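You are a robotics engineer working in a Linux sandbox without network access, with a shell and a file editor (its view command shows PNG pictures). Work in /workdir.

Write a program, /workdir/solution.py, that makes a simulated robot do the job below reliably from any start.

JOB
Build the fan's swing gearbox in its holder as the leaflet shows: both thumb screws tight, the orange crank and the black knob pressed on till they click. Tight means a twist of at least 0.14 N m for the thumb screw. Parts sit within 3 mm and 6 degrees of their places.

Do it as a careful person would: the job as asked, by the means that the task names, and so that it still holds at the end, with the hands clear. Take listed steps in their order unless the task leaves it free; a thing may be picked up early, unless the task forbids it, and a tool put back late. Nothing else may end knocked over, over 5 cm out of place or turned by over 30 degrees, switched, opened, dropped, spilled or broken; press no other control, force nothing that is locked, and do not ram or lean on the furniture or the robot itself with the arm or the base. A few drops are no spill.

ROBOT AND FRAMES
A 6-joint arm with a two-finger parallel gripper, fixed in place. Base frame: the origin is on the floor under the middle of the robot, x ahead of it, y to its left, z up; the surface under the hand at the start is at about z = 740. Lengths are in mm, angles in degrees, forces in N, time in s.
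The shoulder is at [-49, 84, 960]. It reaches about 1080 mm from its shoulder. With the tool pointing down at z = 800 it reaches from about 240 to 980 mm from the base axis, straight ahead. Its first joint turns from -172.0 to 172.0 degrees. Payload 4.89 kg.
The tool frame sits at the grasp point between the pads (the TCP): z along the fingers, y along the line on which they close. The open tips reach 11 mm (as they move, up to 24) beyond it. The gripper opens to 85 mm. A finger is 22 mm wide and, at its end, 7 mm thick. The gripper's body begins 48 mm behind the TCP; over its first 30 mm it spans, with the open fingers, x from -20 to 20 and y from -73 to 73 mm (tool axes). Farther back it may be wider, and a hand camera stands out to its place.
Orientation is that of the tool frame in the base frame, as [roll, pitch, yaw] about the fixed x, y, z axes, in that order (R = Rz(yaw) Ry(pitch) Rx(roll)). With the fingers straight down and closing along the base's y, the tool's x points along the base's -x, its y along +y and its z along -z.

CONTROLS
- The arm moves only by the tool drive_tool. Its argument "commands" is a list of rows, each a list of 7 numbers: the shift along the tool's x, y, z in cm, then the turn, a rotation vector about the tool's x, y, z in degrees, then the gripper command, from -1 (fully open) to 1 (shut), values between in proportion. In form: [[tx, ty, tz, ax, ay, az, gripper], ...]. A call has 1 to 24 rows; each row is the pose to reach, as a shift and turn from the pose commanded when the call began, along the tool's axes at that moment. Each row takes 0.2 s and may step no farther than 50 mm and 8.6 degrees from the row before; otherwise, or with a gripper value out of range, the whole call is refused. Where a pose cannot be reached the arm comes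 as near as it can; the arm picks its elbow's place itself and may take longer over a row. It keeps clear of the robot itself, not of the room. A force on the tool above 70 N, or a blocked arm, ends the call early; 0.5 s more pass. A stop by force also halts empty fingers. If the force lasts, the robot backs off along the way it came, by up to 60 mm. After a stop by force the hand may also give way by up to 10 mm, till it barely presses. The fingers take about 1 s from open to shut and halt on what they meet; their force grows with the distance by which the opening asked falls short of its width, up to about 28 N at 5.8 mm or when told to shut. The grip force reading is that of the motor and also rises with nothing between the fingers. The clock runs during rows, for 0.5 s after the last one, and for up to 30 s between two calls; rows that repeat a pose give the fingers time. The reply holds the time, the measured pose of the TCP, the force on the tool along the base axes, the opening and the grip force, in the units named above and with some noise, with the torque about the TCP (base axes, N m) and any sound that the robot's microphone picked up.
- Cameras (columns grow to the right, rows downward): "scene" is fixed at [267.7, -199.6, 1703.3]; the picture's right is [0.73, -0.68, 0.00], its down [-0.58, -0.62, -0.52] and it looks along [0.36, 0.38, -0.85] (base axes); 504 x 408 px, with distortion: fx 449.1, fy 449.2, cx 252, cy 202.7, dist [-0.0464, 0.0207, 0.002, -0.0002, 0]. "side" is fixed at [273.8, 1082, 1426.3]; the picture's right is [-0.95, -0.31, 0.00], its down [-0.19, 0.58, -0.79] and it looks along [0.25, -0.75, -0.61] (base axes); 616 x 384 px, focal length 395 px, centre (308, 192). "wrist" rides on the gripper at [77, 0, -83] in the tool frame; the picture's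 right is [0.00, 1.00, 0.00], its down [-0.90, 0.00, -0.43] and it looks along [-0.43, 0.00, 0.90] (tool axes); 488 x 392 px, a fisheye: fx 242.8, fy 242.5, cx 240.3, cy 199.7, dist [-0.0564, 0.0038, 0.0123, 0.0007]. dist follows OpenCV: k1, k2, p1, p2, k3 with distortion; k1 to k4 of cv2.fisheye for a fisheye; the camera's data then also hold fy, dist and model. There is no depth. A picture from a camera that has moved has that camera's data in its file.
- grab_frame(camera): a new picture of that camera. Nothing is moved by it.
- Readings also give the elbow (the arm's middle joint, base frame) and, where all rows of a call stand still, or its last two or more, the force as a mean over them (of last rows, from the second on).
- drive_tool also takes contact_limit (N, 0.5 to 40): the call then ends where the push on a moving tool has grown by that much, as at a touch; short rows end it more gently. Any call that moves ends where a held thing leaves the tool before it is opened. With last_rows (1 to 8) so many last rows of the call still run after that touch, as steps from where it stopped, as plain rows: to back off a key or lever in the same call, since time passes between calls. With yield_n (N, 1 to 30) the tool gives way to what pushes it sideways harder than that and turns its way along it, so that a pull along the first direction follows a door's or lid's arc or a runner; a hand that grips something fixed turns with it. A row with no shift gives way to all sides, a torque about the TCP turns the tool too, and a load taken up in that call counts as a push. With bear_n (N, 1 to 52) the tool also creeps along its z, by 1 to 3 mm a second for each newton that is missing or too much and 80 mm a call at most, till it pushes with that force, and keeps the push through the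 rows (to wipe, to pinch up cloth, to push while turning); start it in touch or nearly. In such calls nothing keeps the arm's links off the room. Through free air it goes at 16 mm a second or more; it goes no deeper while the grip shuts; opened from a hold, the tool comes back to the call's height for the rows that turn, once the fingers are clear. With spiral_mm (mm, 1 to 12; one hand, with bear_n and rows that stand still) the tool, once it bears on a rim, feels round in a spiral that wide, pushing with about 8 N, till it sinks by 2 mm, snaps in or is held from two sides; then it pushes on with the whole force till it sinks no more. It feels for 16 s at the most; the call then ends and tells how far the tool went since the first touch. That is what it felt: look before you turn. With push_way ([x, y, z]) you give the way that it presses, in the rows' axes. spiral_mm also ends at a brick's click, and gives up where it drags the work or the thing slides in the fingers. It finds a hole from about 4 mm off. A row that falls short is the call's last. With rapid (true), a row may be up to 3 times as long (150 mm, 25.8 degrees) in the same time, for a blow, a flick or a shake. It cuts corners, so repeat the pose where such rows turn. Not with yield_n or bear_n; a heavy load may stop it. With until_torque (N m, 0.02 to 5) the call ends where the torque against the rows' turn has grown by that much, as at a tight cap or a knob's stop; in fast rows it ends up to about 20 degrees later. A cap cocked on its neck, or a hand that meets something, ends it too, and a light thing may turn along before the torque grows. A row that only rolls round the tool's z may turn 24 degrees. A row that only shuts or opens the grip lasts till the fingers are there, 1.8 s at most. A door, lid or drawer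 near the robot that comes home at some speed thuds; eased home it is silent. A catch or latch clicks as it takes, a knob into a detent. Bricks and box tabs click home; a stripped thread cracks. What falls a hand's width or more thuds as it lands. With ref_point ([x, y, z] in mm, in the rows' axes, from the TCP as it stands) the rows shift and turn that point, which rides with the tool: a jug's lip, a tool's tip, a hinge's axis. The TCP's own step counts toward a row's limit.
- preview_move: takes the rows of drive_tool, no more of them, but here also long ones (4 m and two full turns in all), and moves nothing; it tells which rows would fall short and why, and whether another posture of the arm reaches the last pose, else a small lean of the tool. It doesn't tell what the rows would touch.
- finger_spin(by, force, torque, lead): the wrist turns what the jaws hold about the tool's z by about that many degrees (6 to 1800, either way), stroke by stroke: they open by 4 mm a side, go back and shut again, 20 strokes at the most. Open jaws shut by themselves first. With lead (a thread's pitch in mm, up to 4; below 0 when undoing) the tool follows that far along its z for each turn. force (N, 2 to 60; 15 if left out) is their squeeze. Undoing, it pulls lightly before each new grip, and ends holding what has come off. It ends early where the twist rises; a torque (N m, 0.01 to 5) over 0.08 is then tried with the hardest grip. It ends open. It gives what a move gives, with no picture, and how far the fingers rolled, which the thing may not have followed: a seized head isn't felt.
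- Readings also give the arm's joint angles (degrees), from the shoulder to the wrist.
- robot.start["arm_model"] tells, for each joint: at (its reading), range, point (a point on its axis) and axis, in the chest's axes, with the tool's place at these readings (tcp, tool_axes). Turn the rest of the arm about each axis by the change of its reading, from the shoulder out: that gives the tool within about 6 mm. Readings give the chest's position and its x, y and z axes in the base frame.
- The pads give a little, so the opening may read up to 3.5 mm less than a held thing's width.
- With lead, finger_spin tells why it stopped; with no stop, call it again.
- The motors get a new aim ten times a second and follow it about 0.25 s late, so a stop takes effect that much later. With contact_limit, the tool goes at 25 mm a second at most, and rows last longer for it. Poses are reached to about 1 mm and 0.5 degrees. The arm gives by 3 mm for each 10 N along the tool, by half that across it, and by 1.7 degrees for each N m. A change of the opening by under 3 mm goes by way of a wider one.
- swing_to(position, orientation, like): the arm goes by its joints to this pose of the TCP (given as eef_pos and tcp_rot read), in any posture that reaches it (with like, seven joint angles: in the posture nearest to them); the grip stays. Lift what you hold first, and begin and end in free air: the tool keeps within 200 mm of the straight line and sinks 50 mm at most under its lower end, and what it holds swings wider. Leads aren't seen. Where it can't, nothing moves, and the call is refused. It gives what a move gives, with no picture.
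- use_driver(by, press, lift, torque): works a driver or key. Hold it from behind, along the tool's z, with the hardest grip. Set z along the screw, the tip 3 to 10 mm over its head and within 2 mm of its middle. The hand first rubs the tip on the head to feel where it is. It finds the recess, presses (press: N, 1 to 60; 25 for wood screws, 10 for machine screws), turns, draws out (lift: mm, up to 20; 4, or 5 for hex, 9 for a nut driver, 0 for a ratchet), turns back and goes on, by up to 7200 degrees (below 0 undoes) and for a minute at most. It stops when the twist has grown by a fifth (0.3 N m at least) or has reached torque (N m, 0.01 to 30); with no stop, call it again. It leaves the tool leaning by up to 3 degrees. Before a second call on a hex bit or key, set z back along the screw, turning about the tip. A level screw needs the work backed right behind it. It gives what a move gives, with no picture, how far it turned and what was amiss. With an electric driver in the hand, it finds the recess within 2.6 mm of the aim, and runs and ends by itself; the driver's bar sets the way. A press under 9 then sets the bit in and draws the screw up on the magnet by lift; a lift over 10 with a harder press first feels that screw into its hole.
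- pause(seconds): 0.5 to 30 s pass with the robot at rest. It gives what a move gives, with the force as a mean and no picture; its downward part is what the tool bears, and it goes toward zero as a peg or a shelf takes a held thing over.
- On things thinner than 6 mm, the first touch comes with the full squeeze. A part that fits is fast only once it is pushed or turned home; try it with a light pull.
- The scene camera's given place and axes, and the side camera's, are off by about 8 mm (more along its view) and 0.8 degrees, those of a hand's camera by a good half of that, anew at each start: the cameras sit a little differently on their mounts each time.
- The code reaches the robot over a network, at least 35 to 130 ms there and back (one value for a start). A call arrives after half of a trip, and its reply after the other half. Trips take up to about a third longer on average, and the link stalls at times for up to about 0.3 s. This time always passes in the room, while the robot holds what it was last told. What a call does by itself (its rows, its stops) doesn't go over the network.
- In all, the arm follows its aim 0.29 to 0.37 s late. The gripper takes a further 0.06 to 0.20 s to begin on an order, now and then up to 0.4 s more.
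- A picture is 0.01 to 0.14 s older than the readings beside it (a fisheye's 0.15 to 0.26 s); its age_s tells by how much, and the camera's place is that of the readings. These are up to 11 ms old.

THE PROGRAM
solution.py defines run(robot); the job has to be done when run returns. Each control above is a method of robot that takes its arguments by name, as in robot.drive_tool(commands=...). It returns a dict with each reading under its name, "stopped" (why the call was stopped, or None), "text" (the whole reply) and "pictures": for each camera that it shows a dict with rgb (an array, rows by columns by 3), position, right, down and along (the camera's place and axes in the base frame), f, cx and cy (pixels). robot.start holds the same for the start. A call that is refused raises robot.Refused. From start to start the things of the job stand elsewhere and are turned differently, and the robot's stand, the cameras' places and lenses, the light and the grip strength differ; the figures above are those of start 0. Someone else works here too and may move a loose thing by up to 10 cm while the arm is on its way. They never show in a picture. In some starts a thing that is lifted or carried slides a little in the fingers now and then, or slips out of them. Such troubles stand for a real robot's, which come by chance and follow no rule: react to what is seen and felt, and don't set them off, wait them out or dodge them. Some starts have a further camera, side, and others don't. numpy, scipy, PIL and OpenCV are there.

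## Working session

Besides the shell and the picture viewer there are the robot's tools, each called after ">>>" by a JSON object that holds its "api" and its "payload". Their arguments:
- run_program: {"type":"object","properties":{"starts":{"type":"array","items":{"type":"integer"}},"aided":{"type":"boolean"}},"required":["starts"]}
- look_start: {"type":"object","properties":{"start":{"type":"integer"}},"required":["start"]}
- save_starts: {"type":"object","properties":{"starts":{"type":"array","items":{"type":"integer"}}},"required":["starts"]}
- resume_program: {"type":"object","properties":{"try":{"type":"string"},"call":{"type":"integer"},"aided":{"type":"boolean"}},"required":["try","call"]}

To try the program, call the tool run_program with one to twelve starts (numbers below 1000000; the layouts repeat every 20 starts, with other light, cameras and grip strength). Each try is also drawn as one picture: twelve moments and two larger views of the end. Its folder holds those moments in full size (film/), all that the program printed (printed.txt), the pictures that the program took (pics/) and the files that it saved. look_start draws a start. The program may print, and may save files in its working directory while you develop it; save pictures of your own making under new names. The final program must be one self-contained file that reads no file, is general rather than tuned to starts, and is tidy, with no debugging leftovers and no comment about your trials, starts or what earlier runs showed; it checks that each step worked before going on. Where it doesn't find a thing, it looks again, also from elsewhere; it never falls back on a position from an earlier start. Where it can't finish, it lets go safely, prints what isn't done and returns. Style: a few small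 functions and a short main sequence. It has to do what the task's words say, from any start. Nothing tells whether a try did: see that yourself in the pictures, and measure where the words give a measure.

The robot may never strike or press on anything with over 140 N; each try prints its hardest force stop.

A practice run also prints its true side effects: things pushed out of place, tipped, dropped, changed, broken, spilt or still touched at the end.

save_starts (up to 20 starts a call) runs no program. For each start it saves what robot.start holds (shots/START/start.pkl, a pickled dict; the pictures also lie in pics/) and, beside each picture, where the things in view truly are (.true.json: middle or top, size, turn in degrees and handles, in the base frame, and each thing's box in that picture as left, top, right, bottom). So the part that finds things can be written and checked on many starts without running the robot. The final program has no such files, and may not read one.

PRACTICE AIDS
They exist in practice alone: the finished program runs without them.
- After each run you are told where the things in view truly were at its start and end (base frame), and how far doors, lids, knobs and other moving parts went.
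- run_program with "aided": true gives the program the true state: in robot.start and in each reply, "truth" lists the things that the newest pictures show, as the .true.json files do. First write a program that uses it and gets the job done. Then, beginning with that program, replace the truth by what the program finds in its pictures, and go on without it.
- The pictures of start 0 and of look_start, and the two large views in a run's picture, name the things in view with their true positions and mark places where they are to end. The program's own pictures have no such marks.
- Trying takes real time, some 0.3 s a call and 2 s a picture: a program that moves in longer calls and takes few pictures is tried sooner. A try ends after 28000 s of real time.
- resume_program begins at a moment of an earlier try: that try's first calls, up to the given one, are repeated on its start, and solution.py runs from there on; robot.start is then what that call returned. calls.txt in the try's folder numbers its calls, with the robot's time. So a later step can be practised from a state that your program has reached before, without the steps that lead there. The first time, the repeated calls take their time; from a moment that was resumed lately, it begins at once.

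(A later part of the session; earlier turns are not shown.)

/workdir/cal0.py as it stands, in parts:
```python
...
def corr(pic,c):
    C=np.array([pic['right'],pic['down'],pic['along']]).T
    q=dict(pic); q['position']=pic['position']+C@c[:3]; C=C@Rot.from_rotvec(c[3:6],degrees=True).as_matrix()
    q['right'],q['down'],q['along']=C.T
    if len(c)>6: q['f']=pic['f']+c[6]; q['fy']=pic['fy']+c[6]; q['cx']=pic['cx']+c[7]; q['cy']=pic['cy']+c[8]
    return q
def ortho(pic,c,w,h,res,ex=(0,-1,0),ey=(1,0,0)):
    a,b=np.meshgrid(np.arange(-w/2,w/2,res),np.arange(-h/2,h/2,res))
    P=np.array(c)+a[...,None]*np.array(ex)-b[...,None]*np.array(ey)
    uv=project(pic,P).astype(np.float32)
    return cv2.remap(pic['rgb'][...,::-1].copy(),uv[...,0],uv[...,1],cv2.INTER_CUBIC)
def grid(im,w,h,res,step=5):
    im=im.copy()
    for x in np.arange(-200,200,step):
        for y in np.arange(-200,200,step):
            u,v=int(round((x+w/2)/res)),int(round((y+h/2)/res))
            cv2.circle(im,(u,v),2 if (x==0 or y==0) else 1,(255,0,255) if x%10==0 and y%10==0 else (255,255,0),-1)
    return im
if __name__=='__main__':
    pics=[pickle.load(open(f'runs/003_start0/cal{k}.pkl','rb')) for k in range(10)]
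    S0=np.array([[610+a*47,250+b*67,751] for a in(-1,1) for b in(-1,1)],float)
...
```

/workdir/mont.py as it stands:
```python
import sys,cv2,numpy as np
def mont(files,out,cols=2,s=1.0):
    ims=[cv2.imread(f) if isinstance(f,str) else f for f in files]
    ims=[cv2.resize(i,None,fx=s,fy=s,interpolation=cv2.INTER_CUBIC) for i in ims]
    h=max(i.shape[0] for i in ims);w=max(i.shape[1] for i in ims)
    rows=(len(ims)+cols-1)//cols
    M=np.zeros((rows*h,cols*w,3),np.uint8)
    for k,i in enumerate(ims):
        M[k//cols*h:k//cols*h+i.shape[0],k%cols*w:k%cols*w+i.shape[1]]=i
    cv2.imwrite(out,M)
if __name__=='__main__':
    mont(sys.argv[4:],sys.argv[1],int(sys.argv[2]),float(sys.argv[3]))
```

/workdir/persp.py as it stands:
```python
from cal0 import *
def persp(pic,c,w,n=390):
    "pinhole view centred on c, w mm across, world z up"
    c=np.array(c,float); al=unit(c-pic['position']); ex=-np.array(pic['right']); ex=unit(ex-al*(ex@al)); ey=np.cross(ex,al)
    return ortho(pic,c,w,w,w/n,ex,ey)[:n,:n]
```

View /workdir/v/a.png

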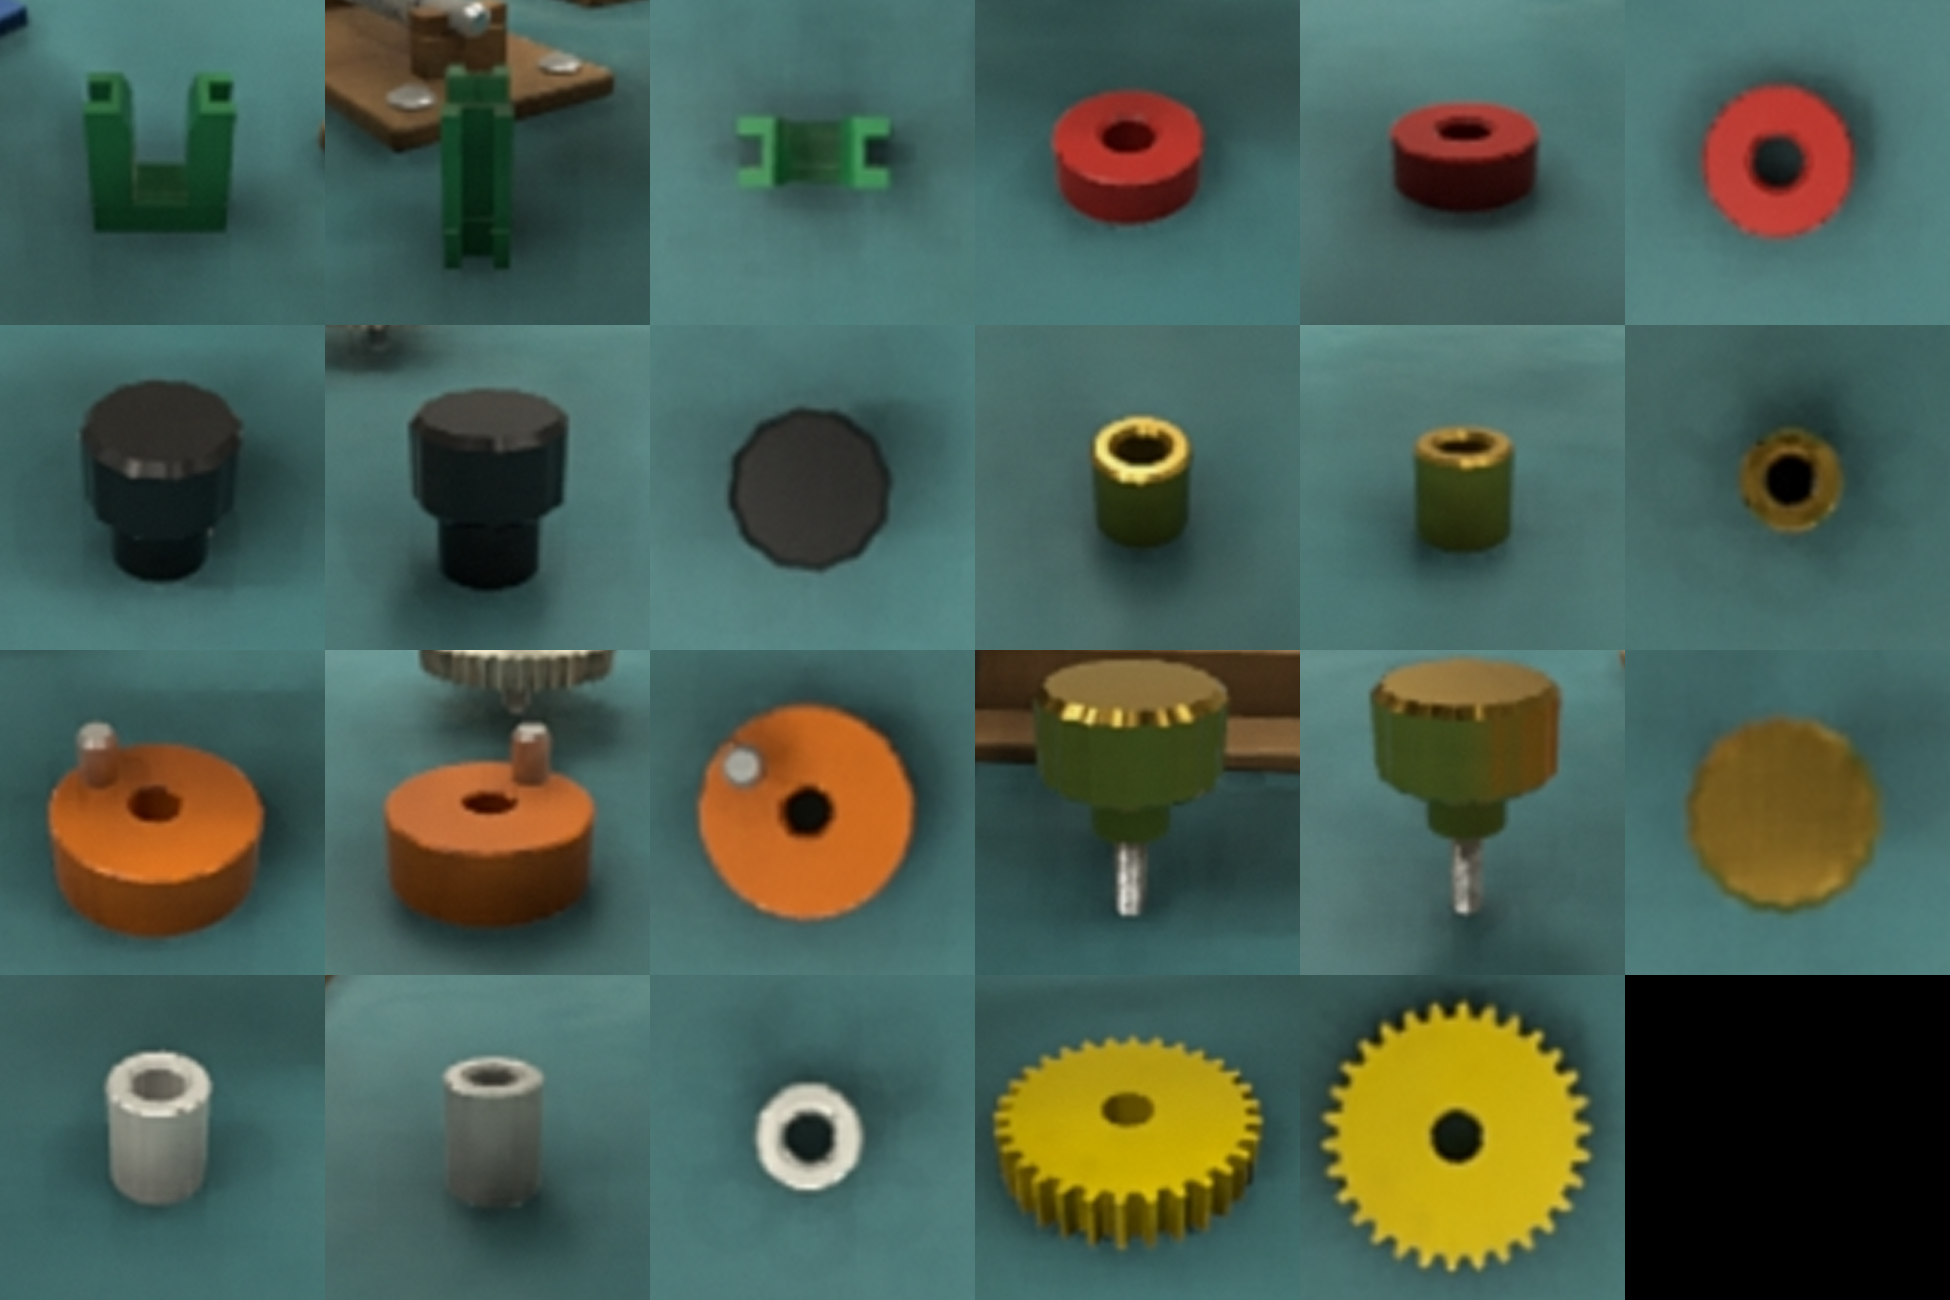

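View /workdir/v/b.png

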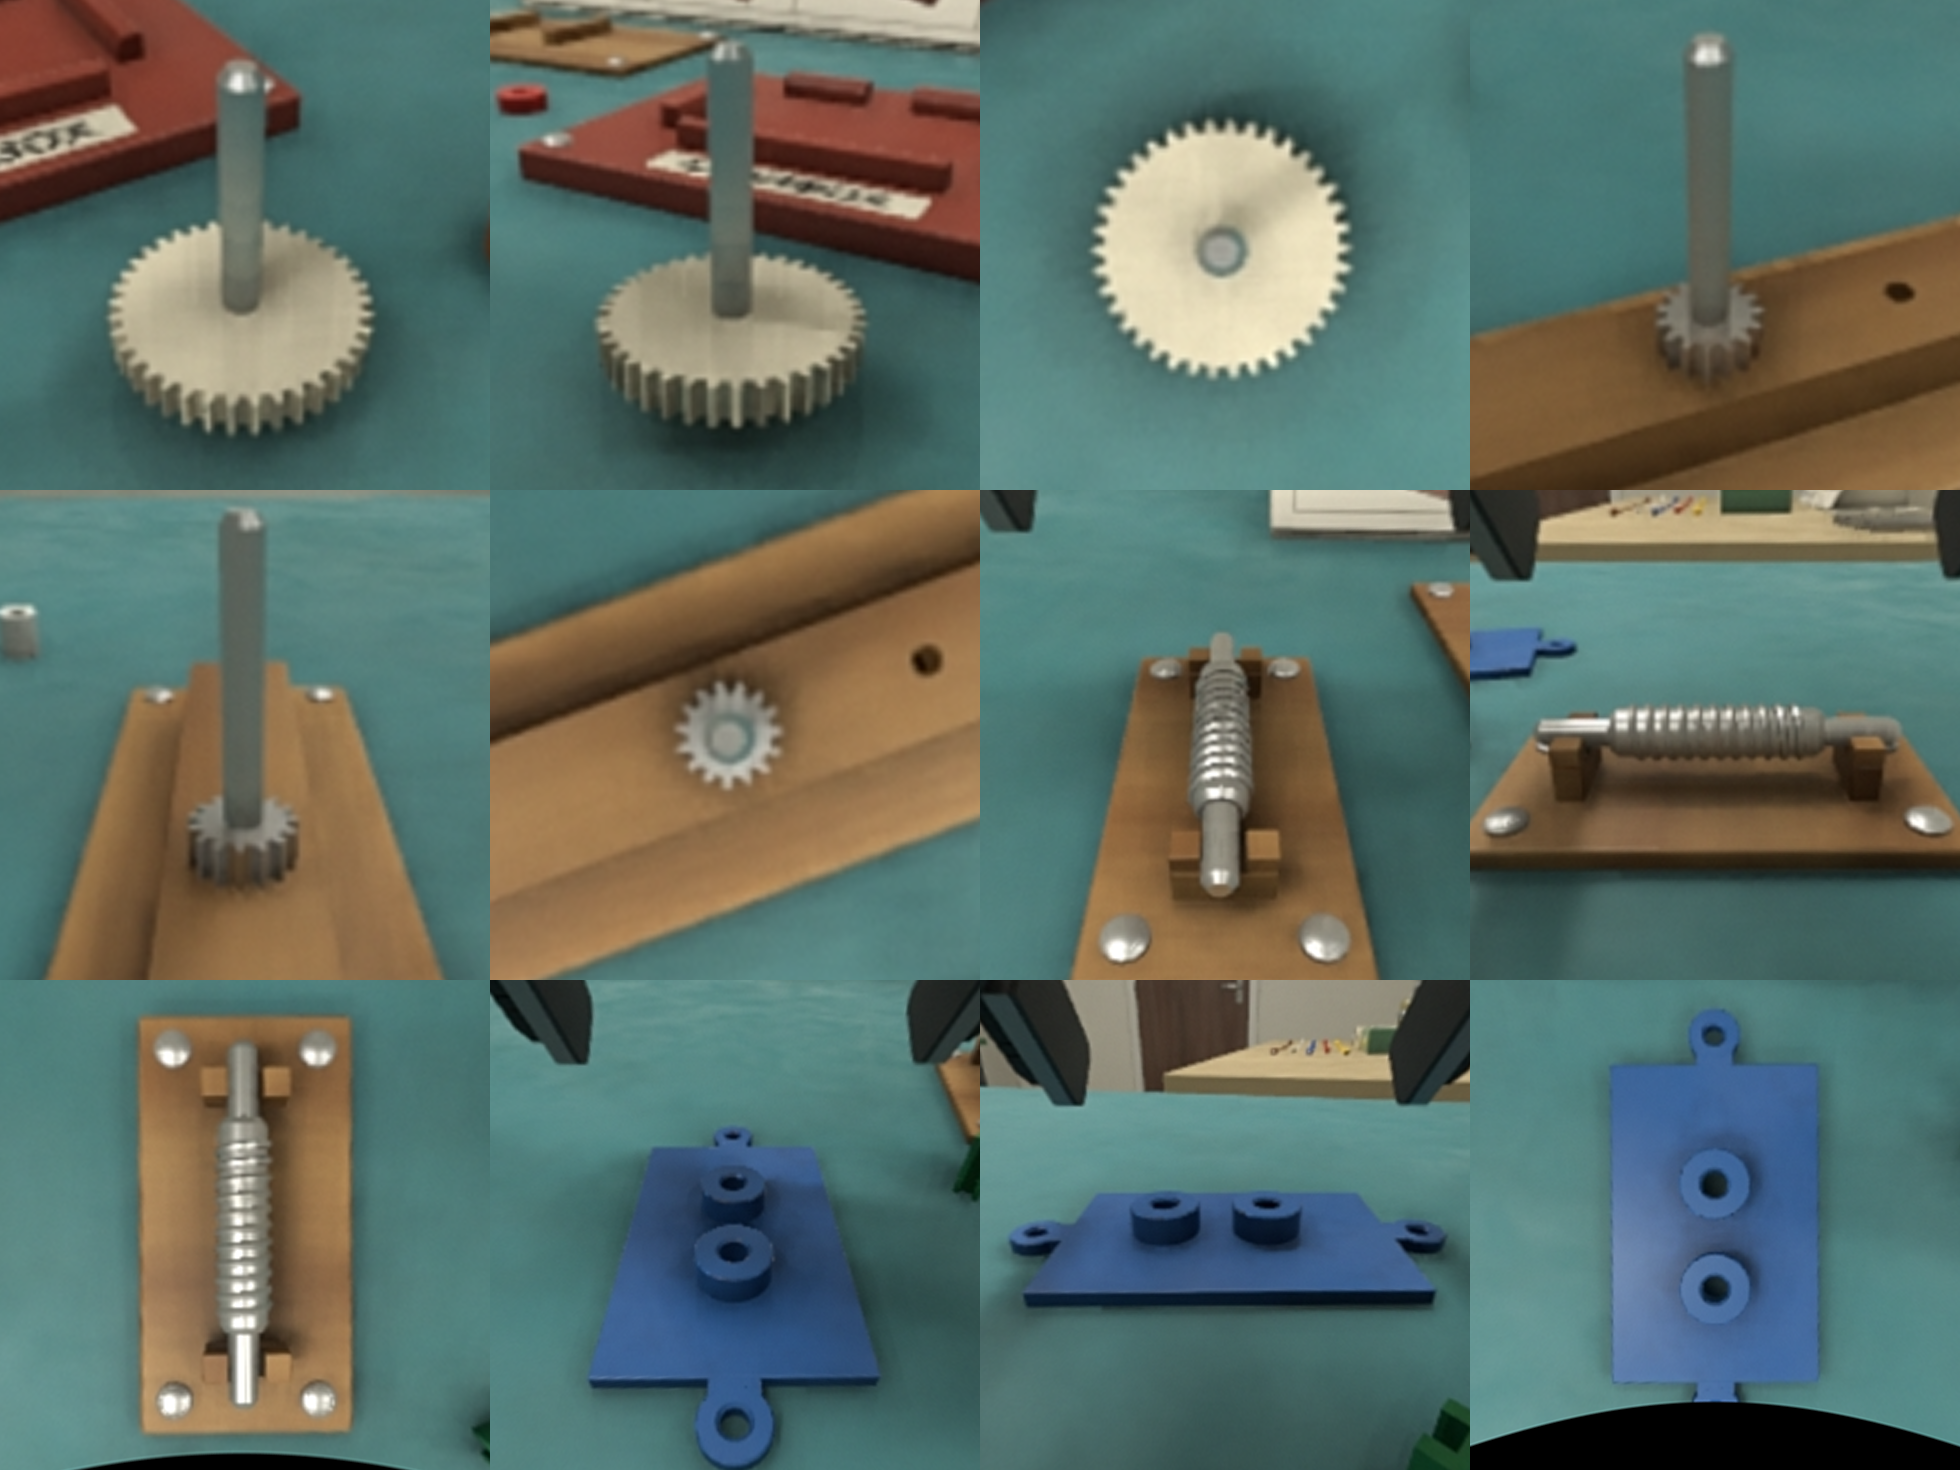

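```bash
cd /workdir; python3 -c "
from persp import *
c0=np.load('c0.npy')
L=lambda r,n:corr(pickle.load(open(f'runs/00{r}_start0/{n}.pkl','rb')),c0)
def ax(y): y=np.radians(y); return np.array([np.cos(y),np.sin(y),0]),np.array([-np.sin(y),np.cos(y),0])
ex,ey=ax(129); c=np.array([441,519,740.])-ey*3; Z=np.array([0,0,1.])
g=lambda p,c,a,b,w=130,h=70,r=.135:grid(ortho(p,c,w,h,r,a,b),w,h,r)
ims=[g(L(3,'case0'),c+38*Z,ex,ey),g(L(3,'case0'),c+8*Z,ex,ey),g(L(3,'case1'),c+20*Z+28*ey,ex,Z),g(L(3,'case4'),c+20*Z-28*ey,ex,Z)]
ex,ey=ax(-168); c=np.array([547,687,740.])
ims+=[g(L(4,'cover_top'),c+3*Z,ex,ey),g(L(4,'cover_top'),c+12*Z,ex,ey)]
mont(ims,'v/a.png',2)
"
```

```text
(no output)
```

View /workdir/v/a.png

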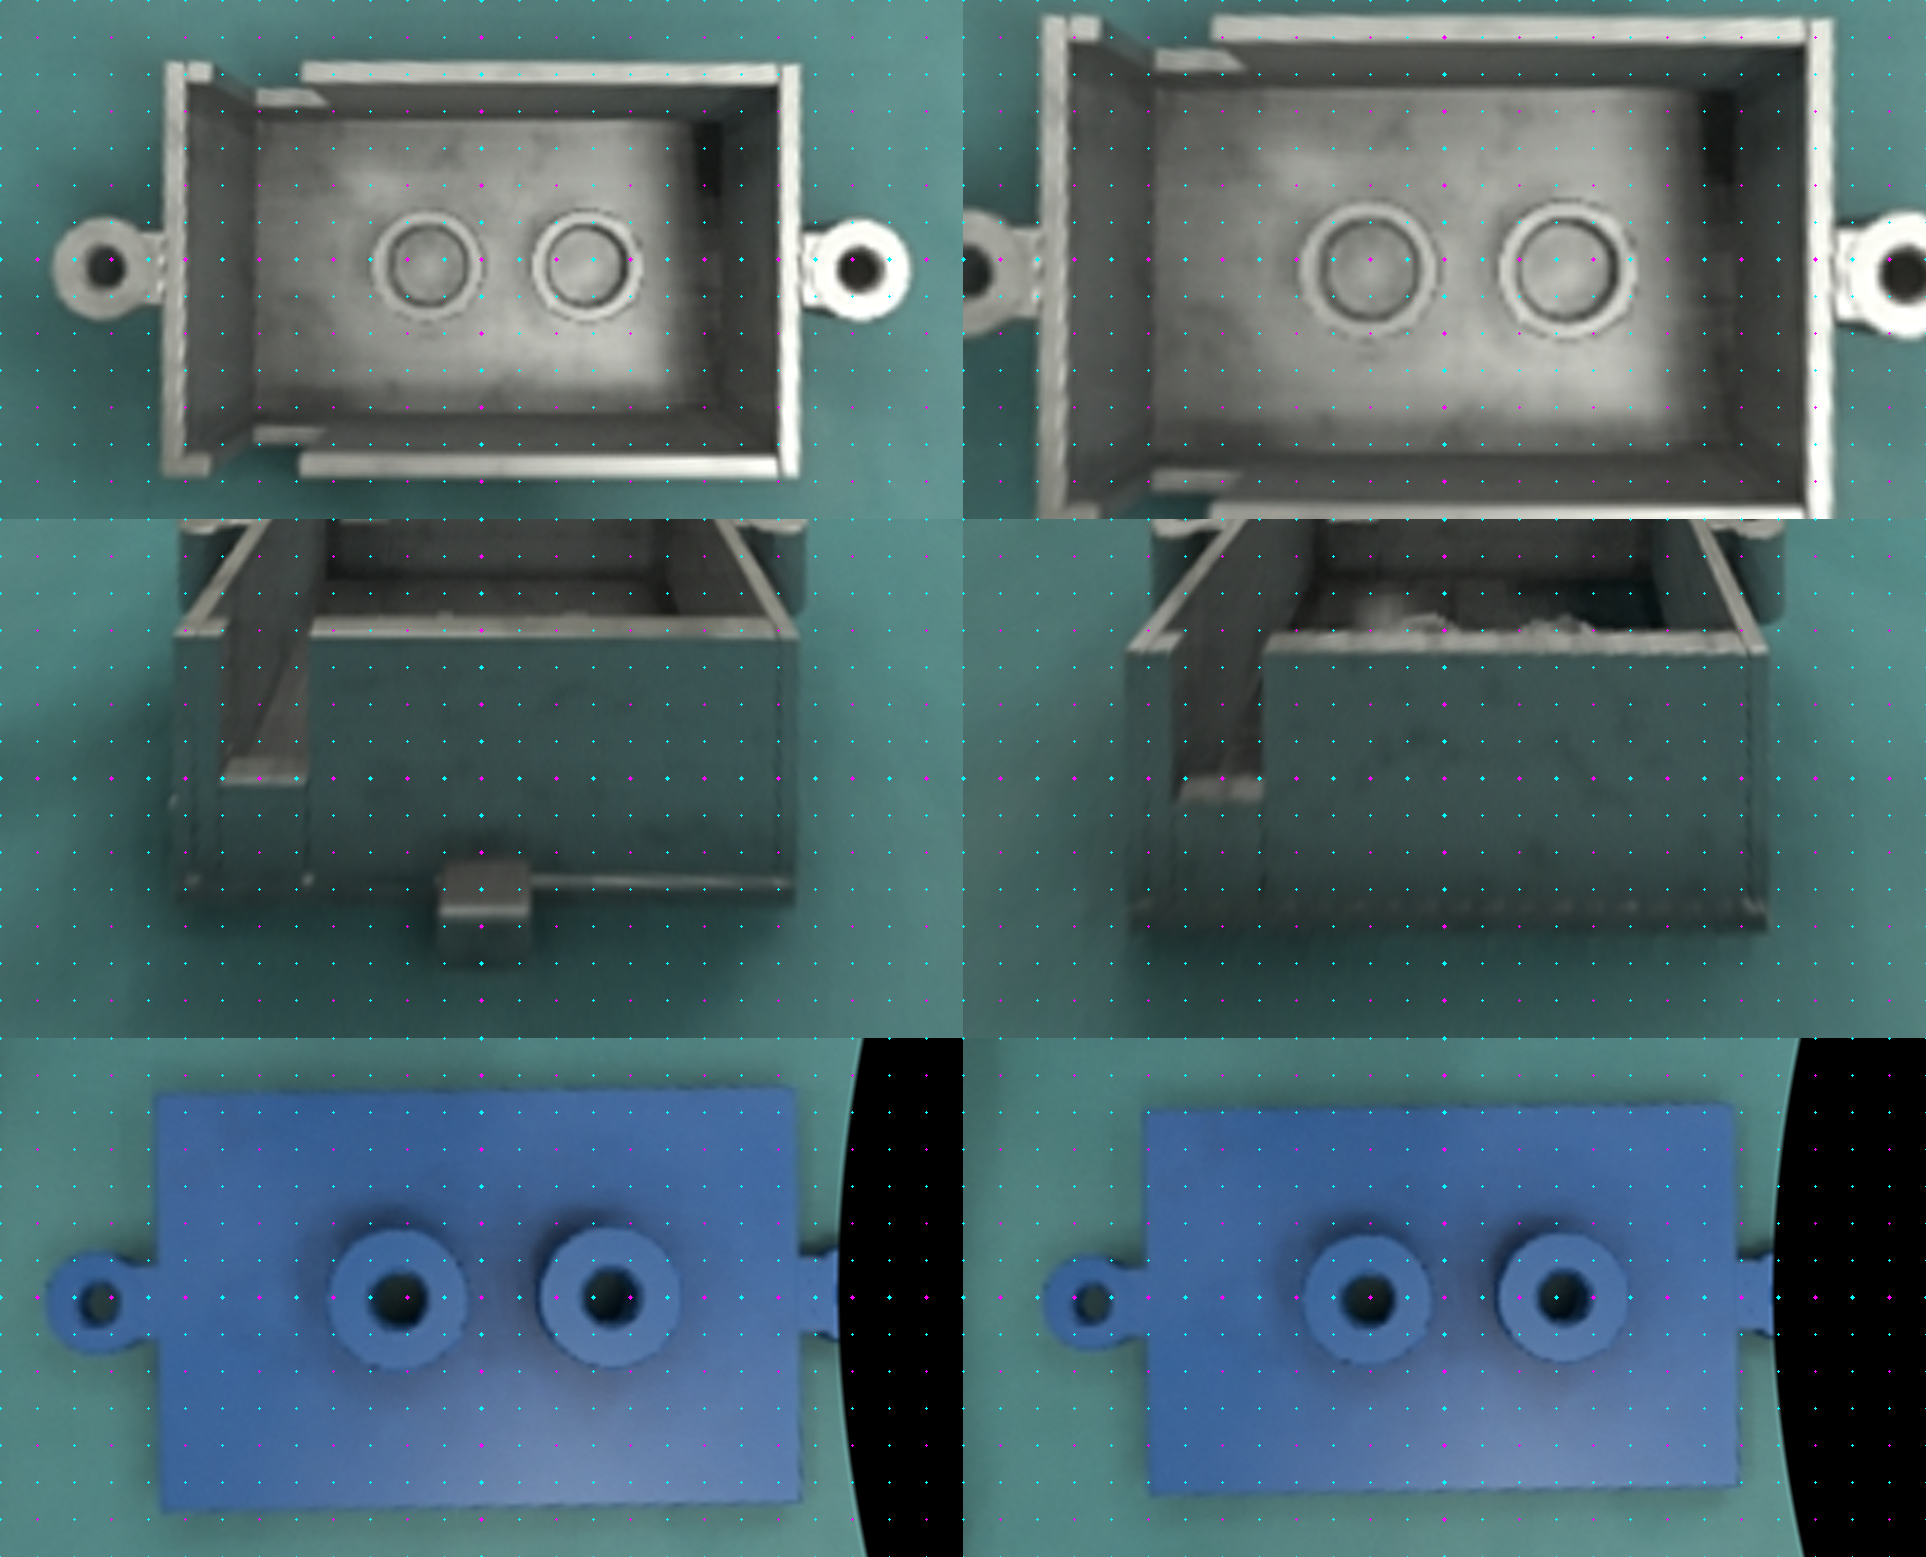

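```bash
cd /workdir; mkdir -p src; cat > src/a_geom.py <<'E'
"""Build the fan's swing gearbox in its holder, as the leaflet shows.

The hand camera is calibrated on the holder. Every part is then found by its
colour, measured by fitting its shape to the edges in the pictures, checked in
the fingers, seated by feel and checked again in its place.
Lengths are in mm, angles in degrees; a pose is a 4 x 4 matrix.
"""
import itertools

import cv2
import numpy as np
from scipy import ndimage
from scipy.spatial.transform import Rotation

UP = np.array([0.0, 0.0, 1.0])


class Trouble(Exception):
    """A step did not work."""


# ---------------------------------------------------------------- poses

def unit(v):
    v = np.asarray(v, float)
    return v / np.maximum(np.linalg.norm(v, axis=-1, keepdims=True), 1e-9)


def pose(at=(0, 0, 0), turn=(0, 0, 0)):
    """Pose from a position and a rotation vector."""
    T = np.eye(4)
    T[:3, :3] = cv2.Rodrigues(np.radians(np.array(turn, float)))[0]
    T[:3, 3] = at
    return T


def yawed(at, yaw):
    return pose(at, (0, 0, yaw))


def shifted(T, by):
    return pose(by) @ T


def inv(T):
    return np.linalg.inv(T)


def apply(T, points):
    return np.asarray(points, float) @ T[:3, :3].T + T[:3, 3]


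def turn_of(T):
    return Rotation.from_matrix(T[:3, :3]).as_rotvec(degrees=True)


def bearing(v):
    return float(np.degrees(np.arctan2(v[1], v[0])))


def angle(a, b):
    return float(np.degrees(np.arccos(np.clip(unit(a) @ unit(b), -1, 1))))


def wrap(degrees):
    return (degrees + 180) % 360 - 180


def dist(a, b):
    return float(np.linalg.norm(np.subtract(a, b)))


# ---------------------------------------------------------------- shapes

class Box:
    def __init__(self, x0, x1, y0, y1, z0, z1):
        self.lo, self.hi = np.array([x0, y0, z0], float), np.array([x1, y1, z1], float)

    def distance(self, P):
        q = np.maximum(self.lo - P, P - self.hi)
        return np.linalg.norm(np.maximum(q, 0), axis=-1) + np.minimum(q.max(-1), 0)

    def span(self, origin, way):
        """Where rays enter and leave."""
        a, b = (self.lo - origin) / way, (self.hi - origin) / way
        return np.minimum(a, b).max(-1), np.maximum(a, b).min(-1)

    def creases(self):
        """Points on the edges, each with the normals of its two faces."""
        for k in range(3):
            i, j = (k + 1) % 3, (k + 2) % 3
            n = int(2.3 * (self.hi[k] - self.lo[k]) ** 0.55)
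            for a, b in itertools.product((self.lo, self.hi), repeat=2):
                rows = np.zeros((n, 9))
                rows[:, k] = self.lo[k] + (np.arange(n) + 0.5) / n * (self.hi[k] - self.lo[k])
                rows[:, i], rows[:, j], rows[:, 3 + i], rows[:, 6 + j] = a[i], b[j], 1, 1
                yield rows

    def flanks(self, eye):
        return []


class Rod:
    """A cylinder along z."""

    def __init__(self, r, z0, z1, x=0.0, y=0.0):
        self.r, self.axis = r, np.array([x, y])
        self.lo, self.hi = np.array([x - r, y - r, z0], float), np.array([x + r, y + r, z1], float)

    def distance(self, P):
        a = np.linalg.norm(P[..., :2] - self.axis, axis=-1) - self.r
        b = np.maximum(self.lo[2] - P[..., 2], P[..., 2] - self.hi[2])
        return np.hypot(np.maximum(a, 0), np.maximum(b, 0)) + np.minimum(np.maximum(a, b), 0)

    def span(self, origin, way):
        o, d = origin[:2] - self.axis, way[:, :2]
        dd = (d * d).sum(1)
        middle = -(d @ o) / dd
        square = middle ** 2 - (o @ o - self.r ** 2) / dd
        half = np.sign(square) * np.sqrt(abs(square))
        a, b = (self.lo[2] - origin[2]) / way[:, 2], (self.hi[2] - origin[2]) / way[:, 2]
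        return np.maximum(middle - half, np.minimum(a, b)), np.minimum(middle + half, np.maximum(a, b))

    def creases(self):
        t = np.linspace(0, 2 * np.pi, 4 * int(3.1 * self.r ** 0.6), endpoint=False)
        out = np.c_[np.cos(t), np.sin(t), 0 * t]
        for z in (self.lo[2], self.hi[2]):
            yield np.c_[out * self.r + [*self.axis, z], out, 0 * out + UP]

    def flanks(self, eye):
        """Points on the two side lines as seen from eye, each with its normal."""
        to_eye = eye[:2] - self.axis
        if np.linalg.norm(to_eye) <= self.r:
            return
        n = int(2.3 * (self.hi[2] - self.lo[2]) ** 0.55)
        z = self.lo[2] + (np.arange(n) + 0.5) / n * (self.hi[2] - self.lo[2])
        for side in (-1, 1):
            t = np.arctan2(to_eye[1], to_eye[0]) + side * np.arccos(self.r / np.linalg.norm(to_eye))
            out = np.tile([np.cos(t), np.sin(t), 0], (n, 1))
            yield np.c_[out[:, :2] * self.r + self.axis, z, out]


class Solid:
    """Boxes and rods joined, with others cut away."""

    def __init__(self, add, cut=()):
        self.add, self.cut = list(add), list(cut)
        self.lo = np.min([p.lo for p in self.add], 0)
        self.hi = np.max([p.hi for p in self.add], 0)
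        self.middle = (self.lo + self.hi) / 2
        self.radius = dist(self.lo, self.hi) / 2
        rows = np.vstack([c for p in self.add + self.cut for c in p.creases()])
        P, a, b = rows[:, :3], rows[:, 3:6], rows[:, 6:]
        filled = sum(self.distance(P + 0.1 * (i * a + j * b)) < 0 for i in (-1, 1) for j in (-1, 1))
        self.points, self.tangents = P[filled % 2 == 1], np.cross(a, b)[filled % 2 == 1]

    def distance(self, P):
        d = np.min([p.distance(P) for p in self.add], 0)
        return np.max([d] + [-p.distance(P) for p in self.cut], 0)

    def cast(self, origin, way):
        """How far along each ray the solid is met (inf where it is missed)."""
        way = np.where(abs(way) < 1e-9, 1e-9, way)
        holes = [p.span(origin, way) for p in self.cut]
        first = np.full(len(way), np.inf)
        for p in self.add:
            t, leave = p.span(origin, way)
            for a, b in holes + holes:
                t = np.where((a <= t + 1e-9) & (t < b), b, t)
            first = np.where((0 < t) & (t < leave - 1e-9), np.minimum(t, first), first)
        return first

    def outline(self, eye):
        """Edge points and their tangents for a look from eye, hidden ones included."""
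        rows = np.vstack([np.zeros((0, 6))] + [f for p in self.add for f in p.flanks(eye)])
        P, out = rows[:, :3], rows[:, 3:]
        P = P[(self.distance(P + 0.1 * out) > 0) & (self.distance(P - 0.1 * out) < 0)]
        return np.vstack([self.points, P]), np.vstack([self.tangents, 0 * P + UP])
E
cat > dims.py <<'E'
import pickle,sys,glob
exec(open('src/a_geom.py').read())
from mont import mont
np.set_printoptions(precision=2,suppress=True,linewidth=200)
MOUNT=pose((76.8,0,-83.65))@pose(turn=(0,0,90))@pose(turn=(-25.5,0,0))
class View:
    def __init__(s,pic,c=np.zeros(6)):
        s.pic=pic; s.rgb=pic['rgb'].astype(np.float32)
        s.given=np.eye(4); s.given[:3,:3]=Rotation.from_matrix(np.array([pic['right'],pic['down'],pic['along']]).T).as_matrix(); s.given[:3,3]=pic['position']
        s.set(c)
    def set(s,c):
        s.cam=s.given@pose(c[:3],c[3:6]); s.eye=s.cam[:3,3]; s.k=np.zeros(3) if len(c)<7 else c[6:9]
    def project(s,P):
        pic=s.pic;c=(P-s.eye)@s.cam[:3,:3];k=pic['dist']
        r=np.hypot(c[...,0],c[...,1])+1e-9; t=np.arctan2(r,c[...,2]); t2=t*t
        q=t*(1+t2*(k[0]+t2*(k[1]+t2*(k[2]+t2*k[3]))))/r
        return np.stack([(pic['f']+s.k[0])*c[...,0]*q+pic['cx']+s.k[1],(pic['fy']+s.k[0])*c[...,1]*q+pic['cy']+s.k[2]],-1)
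    def edges(s,uv,n,reach):
        st=np.arange(-reach-1,reach+1.01,.25)
        t=n[:,::-1]*[1,-1]
        prof=sum(cv2.remap(s.rgb,(uv[:,None]+st[None,:,None]*n[:,None]+k*t[:,None]).astype(np.float32),None,cv2.INTER_CUBIC) for k in(-1,0,1))/3
        g=np.linalg.norm(ndimage.gaussian_filter1d(prof,2,axis=1,order=1,mode='nearest'),axis=2)*4
        pk=(g[:,1:-1]>=g[:,:-2])&(g[:,1:-1]>g[:,2:])&(abs(st[1:-1])<=reach)
        sc=pk*np.sqrt(g[:,1:-1])*np.exp(-.5*(st[1:-1]/(reach*.7))**2)
        i=sc.argmax(1)+1; r=np.arange(len(i)); a,b,c=g[r,i-1],g[r,i],g[r,i+1]
        return st[i]+.25*.5*(a-c)/np.minimum(a-2*b+c,-1e-6), b*(sc.max(1)>0)
def fitall(make,x,views,sig,reaches=(4,3,2,1.5,1.2,1.2,1),setcam=None):
    x=np.array(x,float); x0=x.copy()
    def pts(x):
        S,T=make(x); out=[]
        for v in views:
            if setcam: v.set(setcam(x))
            e=apply(inv(T),v.eye); P,t=S.outline(e); out.append((v.project(apply(T,P)),v.project(apply(T,P+t*.1)),S.cast(e,unit(P-e))>np.linalg.norm(P-e,axis=1)-.7))
        return out
    for reach in reaches:
        b=pts(x); D=[pts(x+1e-3*e) for e in np.eye(len(x))]
        J=[];r=[];w=[];vis=[]
        for k,v in enumerate(views):
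            uv,u2,ok=b[k]; n=unit(u2-uv)[:,::-1]*[1,-1]
            ok=ok&(uv[:,1]>4)&(uv[:,1]<235)
            off,g=v.edges(uv,n,reach)
            J.append(np.stack([((d[k][0]-uv)*n).sum(1)/1e-3 if len(d[k][0])==len(uv) else 0*off for d in D],1)[ok]); r.append(off[ok]); w.append(np.clip((g[ok]-3)/15,0,1)); vis.append((uv[ok],off[ok],g[ok]))
        J=np.vstack(J);r=np.concatenate(r);w=np.concatenate(w); r=np.where(w>0,r,0); d=0*x
        for it in range(6):
            ww=w/(1+((r-J@d)/(reach*.25))**2)**2
            H=J.T@(J*ww[:,None])+np.diag(1/np.square(sig)); d=np.linalg.solve(H,J.T@(ww*r)-(x-x0)/np.square(sig))
        x+=d
    print('rms',np.sqrt((ww*r*r).sum()/ww.sum()),'inl',np.mean((abs(r)<.6)&(w>.1)))
    return x,vis
def show(v,vi,n=480):
    uv,off,g=vi; lo,hi=uv.min(0),uv.max(0); s=n/(max(hi-lo)+16); o=(lo+hi)/2-n/2/s
    im=cv2.warpAffine(v.pic['rgb'][...,::-1].copy(),np.array([[s,0,-o[0]*s],[0,s,-o[1]*s]]),(n,n),flags=cv2.INTER_CUBIC)
    for p,a,b in zip(uv,off,g): cv2.circle(im,tuple(np.round((p-o)*s).astype(int)),1,(0,255,0) if abs(a)<.6 and b>4 else (255,0,255),-1)
    return im
L=lambda f,c=np.zeros(6):View(pickle.load(open(f,'rb')),c)
if __name__=='__main__':
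    c0=np.load('c0.npy')
    V=[L(f'runs/003_start0/cal{k}.pkl') for k in range(10)]
    def holder(x):
        a,b,lw,l0,l1,h,ri,ro,rl,si,so,sl,gp=x[4:17]
        return Solid([Box(-a,a,-b,b,-10,0),Box(-lw,lw,l0,l1,0,.15),Box(-rl,rl,-ro,-ri,0,h),Box(-rl,-gp,ri,ro,0,h),Box(gp,rl,ri,ro,0,h),Box(si,so,-sl,sl,0,h),Box(-so,-si,-sl,sl,0,h)]),yawed(x[:3],x[3])
    for nc in(9,6):
        x,vis=fitall(holder,[610.3,251.1,750,-89.6,74,55,35,-52,-40,6,28.6,33.6,36,43.6,48.6,22,7.5,*c0,0,0,0][:17+nc],V,np.ones(17+nc)*5,setcam=lambda x:x[17:])
        print(x)
    np.save('c1.npy',x[17:])
    mont([show(v,i) for v,i in zip(V,vis)][:8],'v/a.png',4)
E
time python3 dims.py
```

```text
rms 0.13691040350677125 inl 0.7719739567919502
[610.39 251.19 750.55 -89.88  74.87  55.79  35.32 -52.37 -40.1    6.08  28.59  35.29  35.82  43.69  50.42  21.99   7.61   4.14   0.67  -0.52   0.07   0.31   0.03  -0.66   0.28  -2.91]
rms 0.13822657856673937 inl 0.7247283013249963
[610.38 251.21 750.6  -89.91  74.72  55.7   35.27 -52.28 -40.02   6.25  28.54  35.24  36.02  43.64  48.48  21.91   7.63   4.01   1.02  -0.79  -0.52   0.28   0.07]
real	0m5.961s
user	0m7.478s
sys	0m0.092s
```

View /workdir/v/a.png

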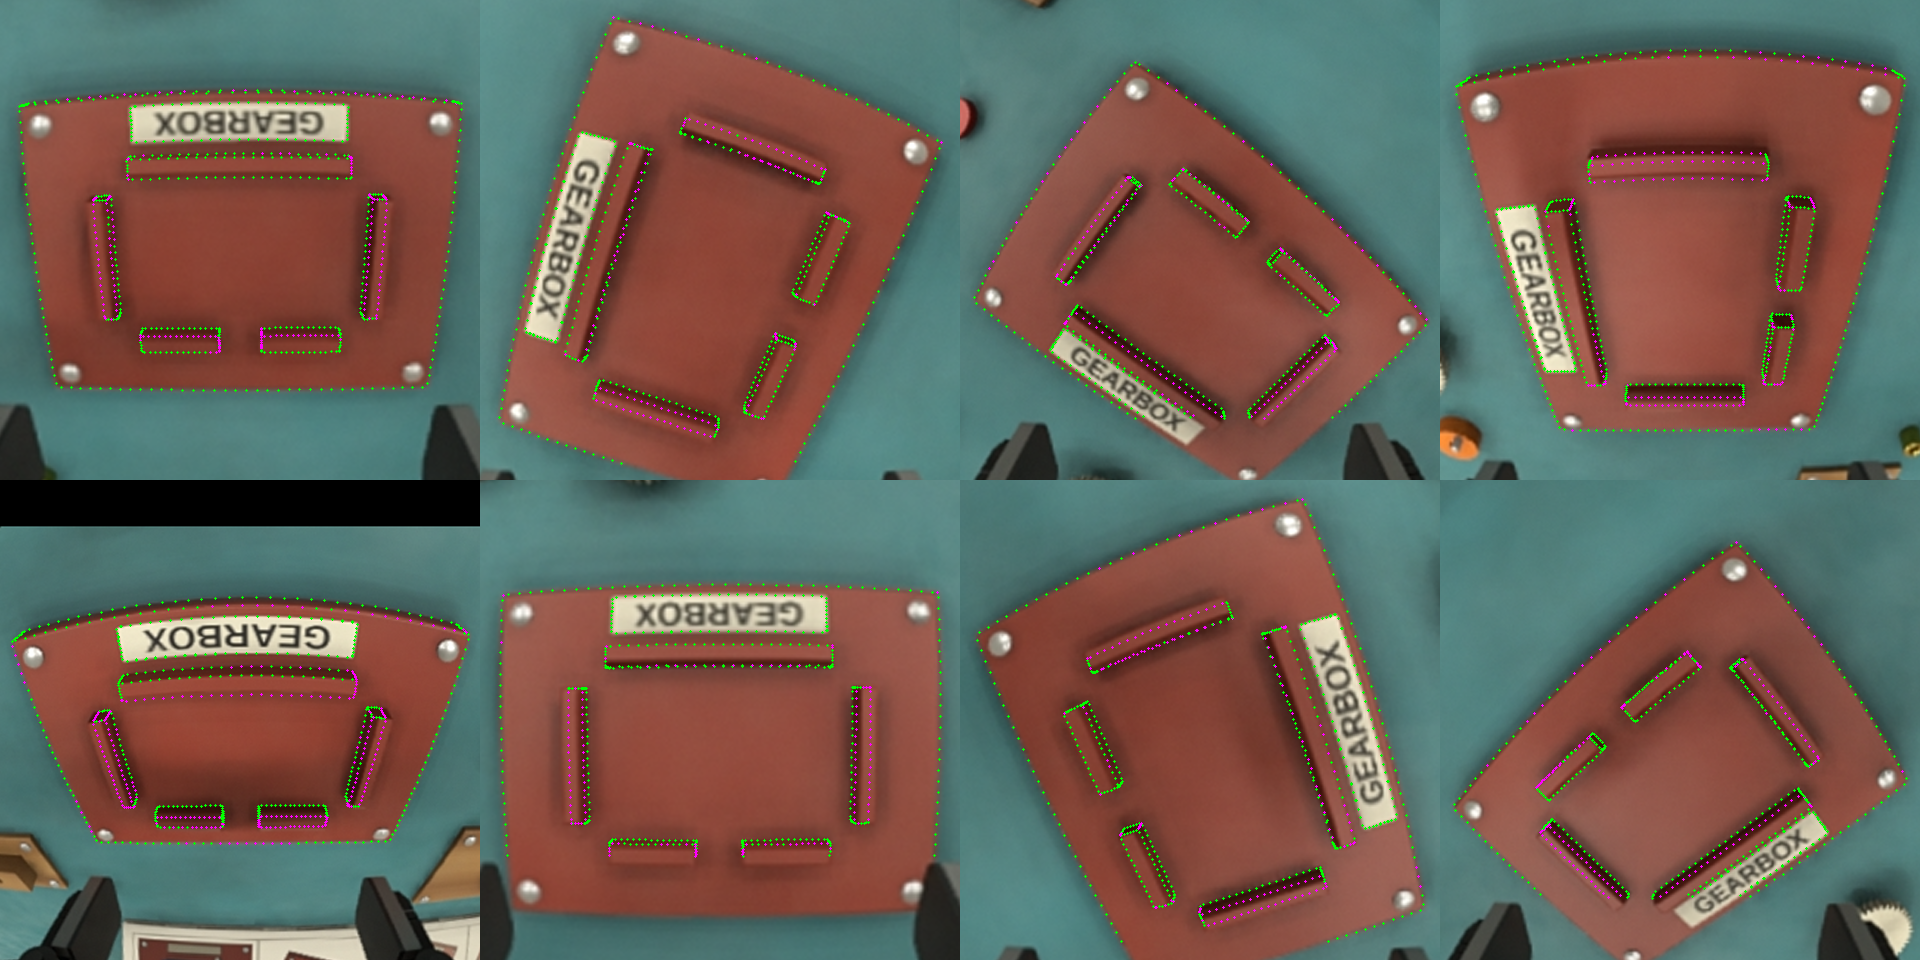

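```bash
cd /workdir; cat > dims2.py <<'E'
from dims import *
c=np.load('c1.npy')
V=[L(f'runs/003_start0/cal{k}.pkl') for k in range(10)]
def holder(x):
    a,b,lw,l0,l1=x[4:9]
    return Solid([Box(-a,a,-b,b,-10,0),Box(-lw,lw,l0,l1,0,.15)]),yawed(x[:3],x[3])
for zs in (5,.001):
    x,vis=fitall(holder,[610.3,251.1,750,-89.9,74.7,55.7,35,-52,-40,*c],V,[5,5,zs]+[5]*12,setcam=lambda x:x[9:]); print(x)
c=x[9:]; np.save('c2.npy',c)
ims=[]
def go(name,make,x,views=None,reaches=(3,2,1.5,1.2,1.2,1,1),s0=(5,5,.001,5)):
    V=[L(f,c) for f in views or sorted(glob.glob(f'runs/004_start0/{name}_*.pkl'))]
    x,vis=fitall(lambda x:(make(*x[4:]),yawed(x[:3],x[3])),x,V,list(s0)+[2]*(len(x)-4),reaches); print(name,x)
    ims.extend([show(v,i,325)[::-1,::-1] for v,i in zip(V,vis)][:4 if name=='case' else 2])
R0=(5,5,.001,.001)
go('case',lambda a,b,h,w,n0,n1,nz,lx,lr,lz,b1,b2,ro,ri,bh,fl,hr:Solid([Box(-a,a,-b,b,0,fl),Box(-a,-a+w,-b,b,0,h),Box(a-w,a,-b,b,0,h),Box(-a,a,-b,-b+w,0,h),Box(-a,a,b-w,b,0,h),Rod(lr,lz,h,lx),Rod(lr,lz,h,-lx),Rod(ro,fl,bh,b1),Rod(ro,fl,bh,b2),Box(-6,6,b,b+6,0,6)],[Box(n0,n1,-b,b,nz,h),Rod(ri,fl,bh,b1),Rod(ri,fl,bh,b2),Rod(hr,25,h,lx),Rod(hr,25,h,-lx)]),[444.3,521.7,740,129,43,28,38,3,-37,-24.6,18,51,7,22,-10,16,9,6.2,8,3,2.7],[f'runs/003_start0/case{k}.pkl' for k in range(7)])
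go('cover',lambda a,b,t,lx,lr,lh,b1,b2,ro,ri,h:Solid([Box(-a,a,-b,b,0,t),Box(-lx,lx,-4.5,4.5,0,t),Rod(lr,0,t,lx),Rod(lr,0,t,-lx),Rod(ro,t,h,b1),Rod(ro,t,h,b2)],[Rod(ri,0,h,b1),Rod(ri,0,h,b2),Rod(lh,0,t,lx),Rod(lh,0,t,-lx)]),[547.4,687.2,740,-167.4,43,28,3,51,7,2.7,-10,16,8.5,3.5,12])
go('saddle',lambda a,b,h,s,z,g,gw:Solid([Box(-a,a,-b,b,0,h)],[Box(-s,s,-b,b,z,h),Box(g,a,-gw,gw,0,h),Box(-a,-g,-gw,gw,0,h)]),[587,616,740,-35,8.5,4,20,3.4,5,5.8,1.9])
ring=lambda r,h,ri:Solid([Rod(r,0,h)],[Rod(ri,0,h)])
go('collar',ring,[610,377,740,0,9,7,3.3],s0=R0)
go('bush',ring,[361,199,740,0,6,12,3.3],s0=R0)
go('sleeve',ring,[772,-116,740,0,6,15,3.3],s0=R0)
go('wheel',ring,[834,76,740,0,15,7,3.3],s0=R0)
go('crank',lambda r,h,ri,px,pr,ph:Solid([Rod(r,0,h),Rod(pr,h,ph,px)],[Rod(ri,0,h)]),[492,158,740,53,13,10,3,9,2.3,17])
go('knob',lambda r,z,R,h:Solid([Rod(r,0,z),Rod(R,z,h)]),[470,329,740,0,6.5,10,9.5,21],s0=R0)
go('screw',lambda r0,z0,r,z,R,h:Solid([Rod(r0,0,z0),Rod(r,z0,z),Rod(R,z,h)]),[625,-7,740,0,2,12,5,19,11,31],s0=R0)
go('gear',lambda r,h,R,a,b:Solid([Rod(r,0,a),Rod(r,b,h),Rod(R,a,b)]),[498,225,740,0,3,54,19.5,11,17],s0=R0)
go('spindle',lambda r,h,R,a,b:Solid([Rod(r,b,h),Rod(R,a,b)]),[700,30,749,0,3,61,7.5,10,17],s0=R0)
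mont(ims,'v/a.png',6)
E
time python3 dims2.py
```

```text
rms 0.12596742909184147 inl 0.9281553398058252
[610.34 251.23 750.55 -89.87  74.79  55.76  35.31 -52.31 -40.04   4.11   0.97  -0.93  -0.55   0.26   0.01]
rms 0.1275554683460646 inl 0.9250485436893204
[610.37 251.23 750.   -89.86  74.87  55.76  35.3  -52.4  -40.14   4.09   0.65  -0.57  -0.57   0.26   0.02]
rms 0.16013028775171617 inl 0.7285129604365621
case [444.06 521.99 740.   128.55  42.95  27.95  38.34   2.78 -36.82 -24.52  18.36  51.21   6.82  22.44 -10.07  16.43   8.83   6.     9.49   4.6    3.04]
rms 0.17403570084590095 inl 0.5844748858447488
cover [ 547.45  687.45  740.   -167.45   43.16   27.67    4.23   50.81    7.03    3.08   -9.96   16.67    8.6     3.16   11.92]
rms 0.17742715484014063 inl 0.5478927203065134
saddle [586.91 616.61 740.   -33.91   8.5    3.03  20.22   3.34   6.6    5.64   2.89]
rms 0.159575809417239 inl 0.6870748299319728
collar [610.11 378.42 740.    -0.     8.89   6.98   3.13]
rms 0.1708458137133563 inl 0.5888888888888889
bush [361.07 199.62 740.    -0.     5.93  11.48   3.04]
rms 0.15317397746505246 inl 0.6007194244604317
sleeve [ 771.9  -115.26  740.     -0.      6.     15.24    3.12]
rms 0.18087898448454995 inl 0.34782608695652173
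wheel [834.25  76.25 740.     0.    14.83   7.37   3.62]
rms 0.16040809406958473 inl 0.7002237136465325
crank [491.95 159.09 740.    51.4   12.95   9.93   3.23   8.81   1.91  17.2 ]
rms 0.16270701022985948 inl 0.625
knob [469.86 329.6  740.    -0.     5.97  11.08   9.15  20.78]
rms 0.15171137064201548 inl 0.40725806451612906
screw [625.07  -6.28 740.     0.     1.83  11.28   4.49  18.74  10.64  31.17]
rms 0.16526780950059558 inl 0.5067567567567568
gear [498.16 225.26 740.     0.     3.53  53.96  19.    10.93  16.62]
rms 0.15360290413456423 inl 0.4872611464968153
spindle [700.43  30.17 749.    -0.     3.    60.77   7.26   9.52  17.11]
real	0m7.341s
user	0m8.184s
sys	0m0.100s
```

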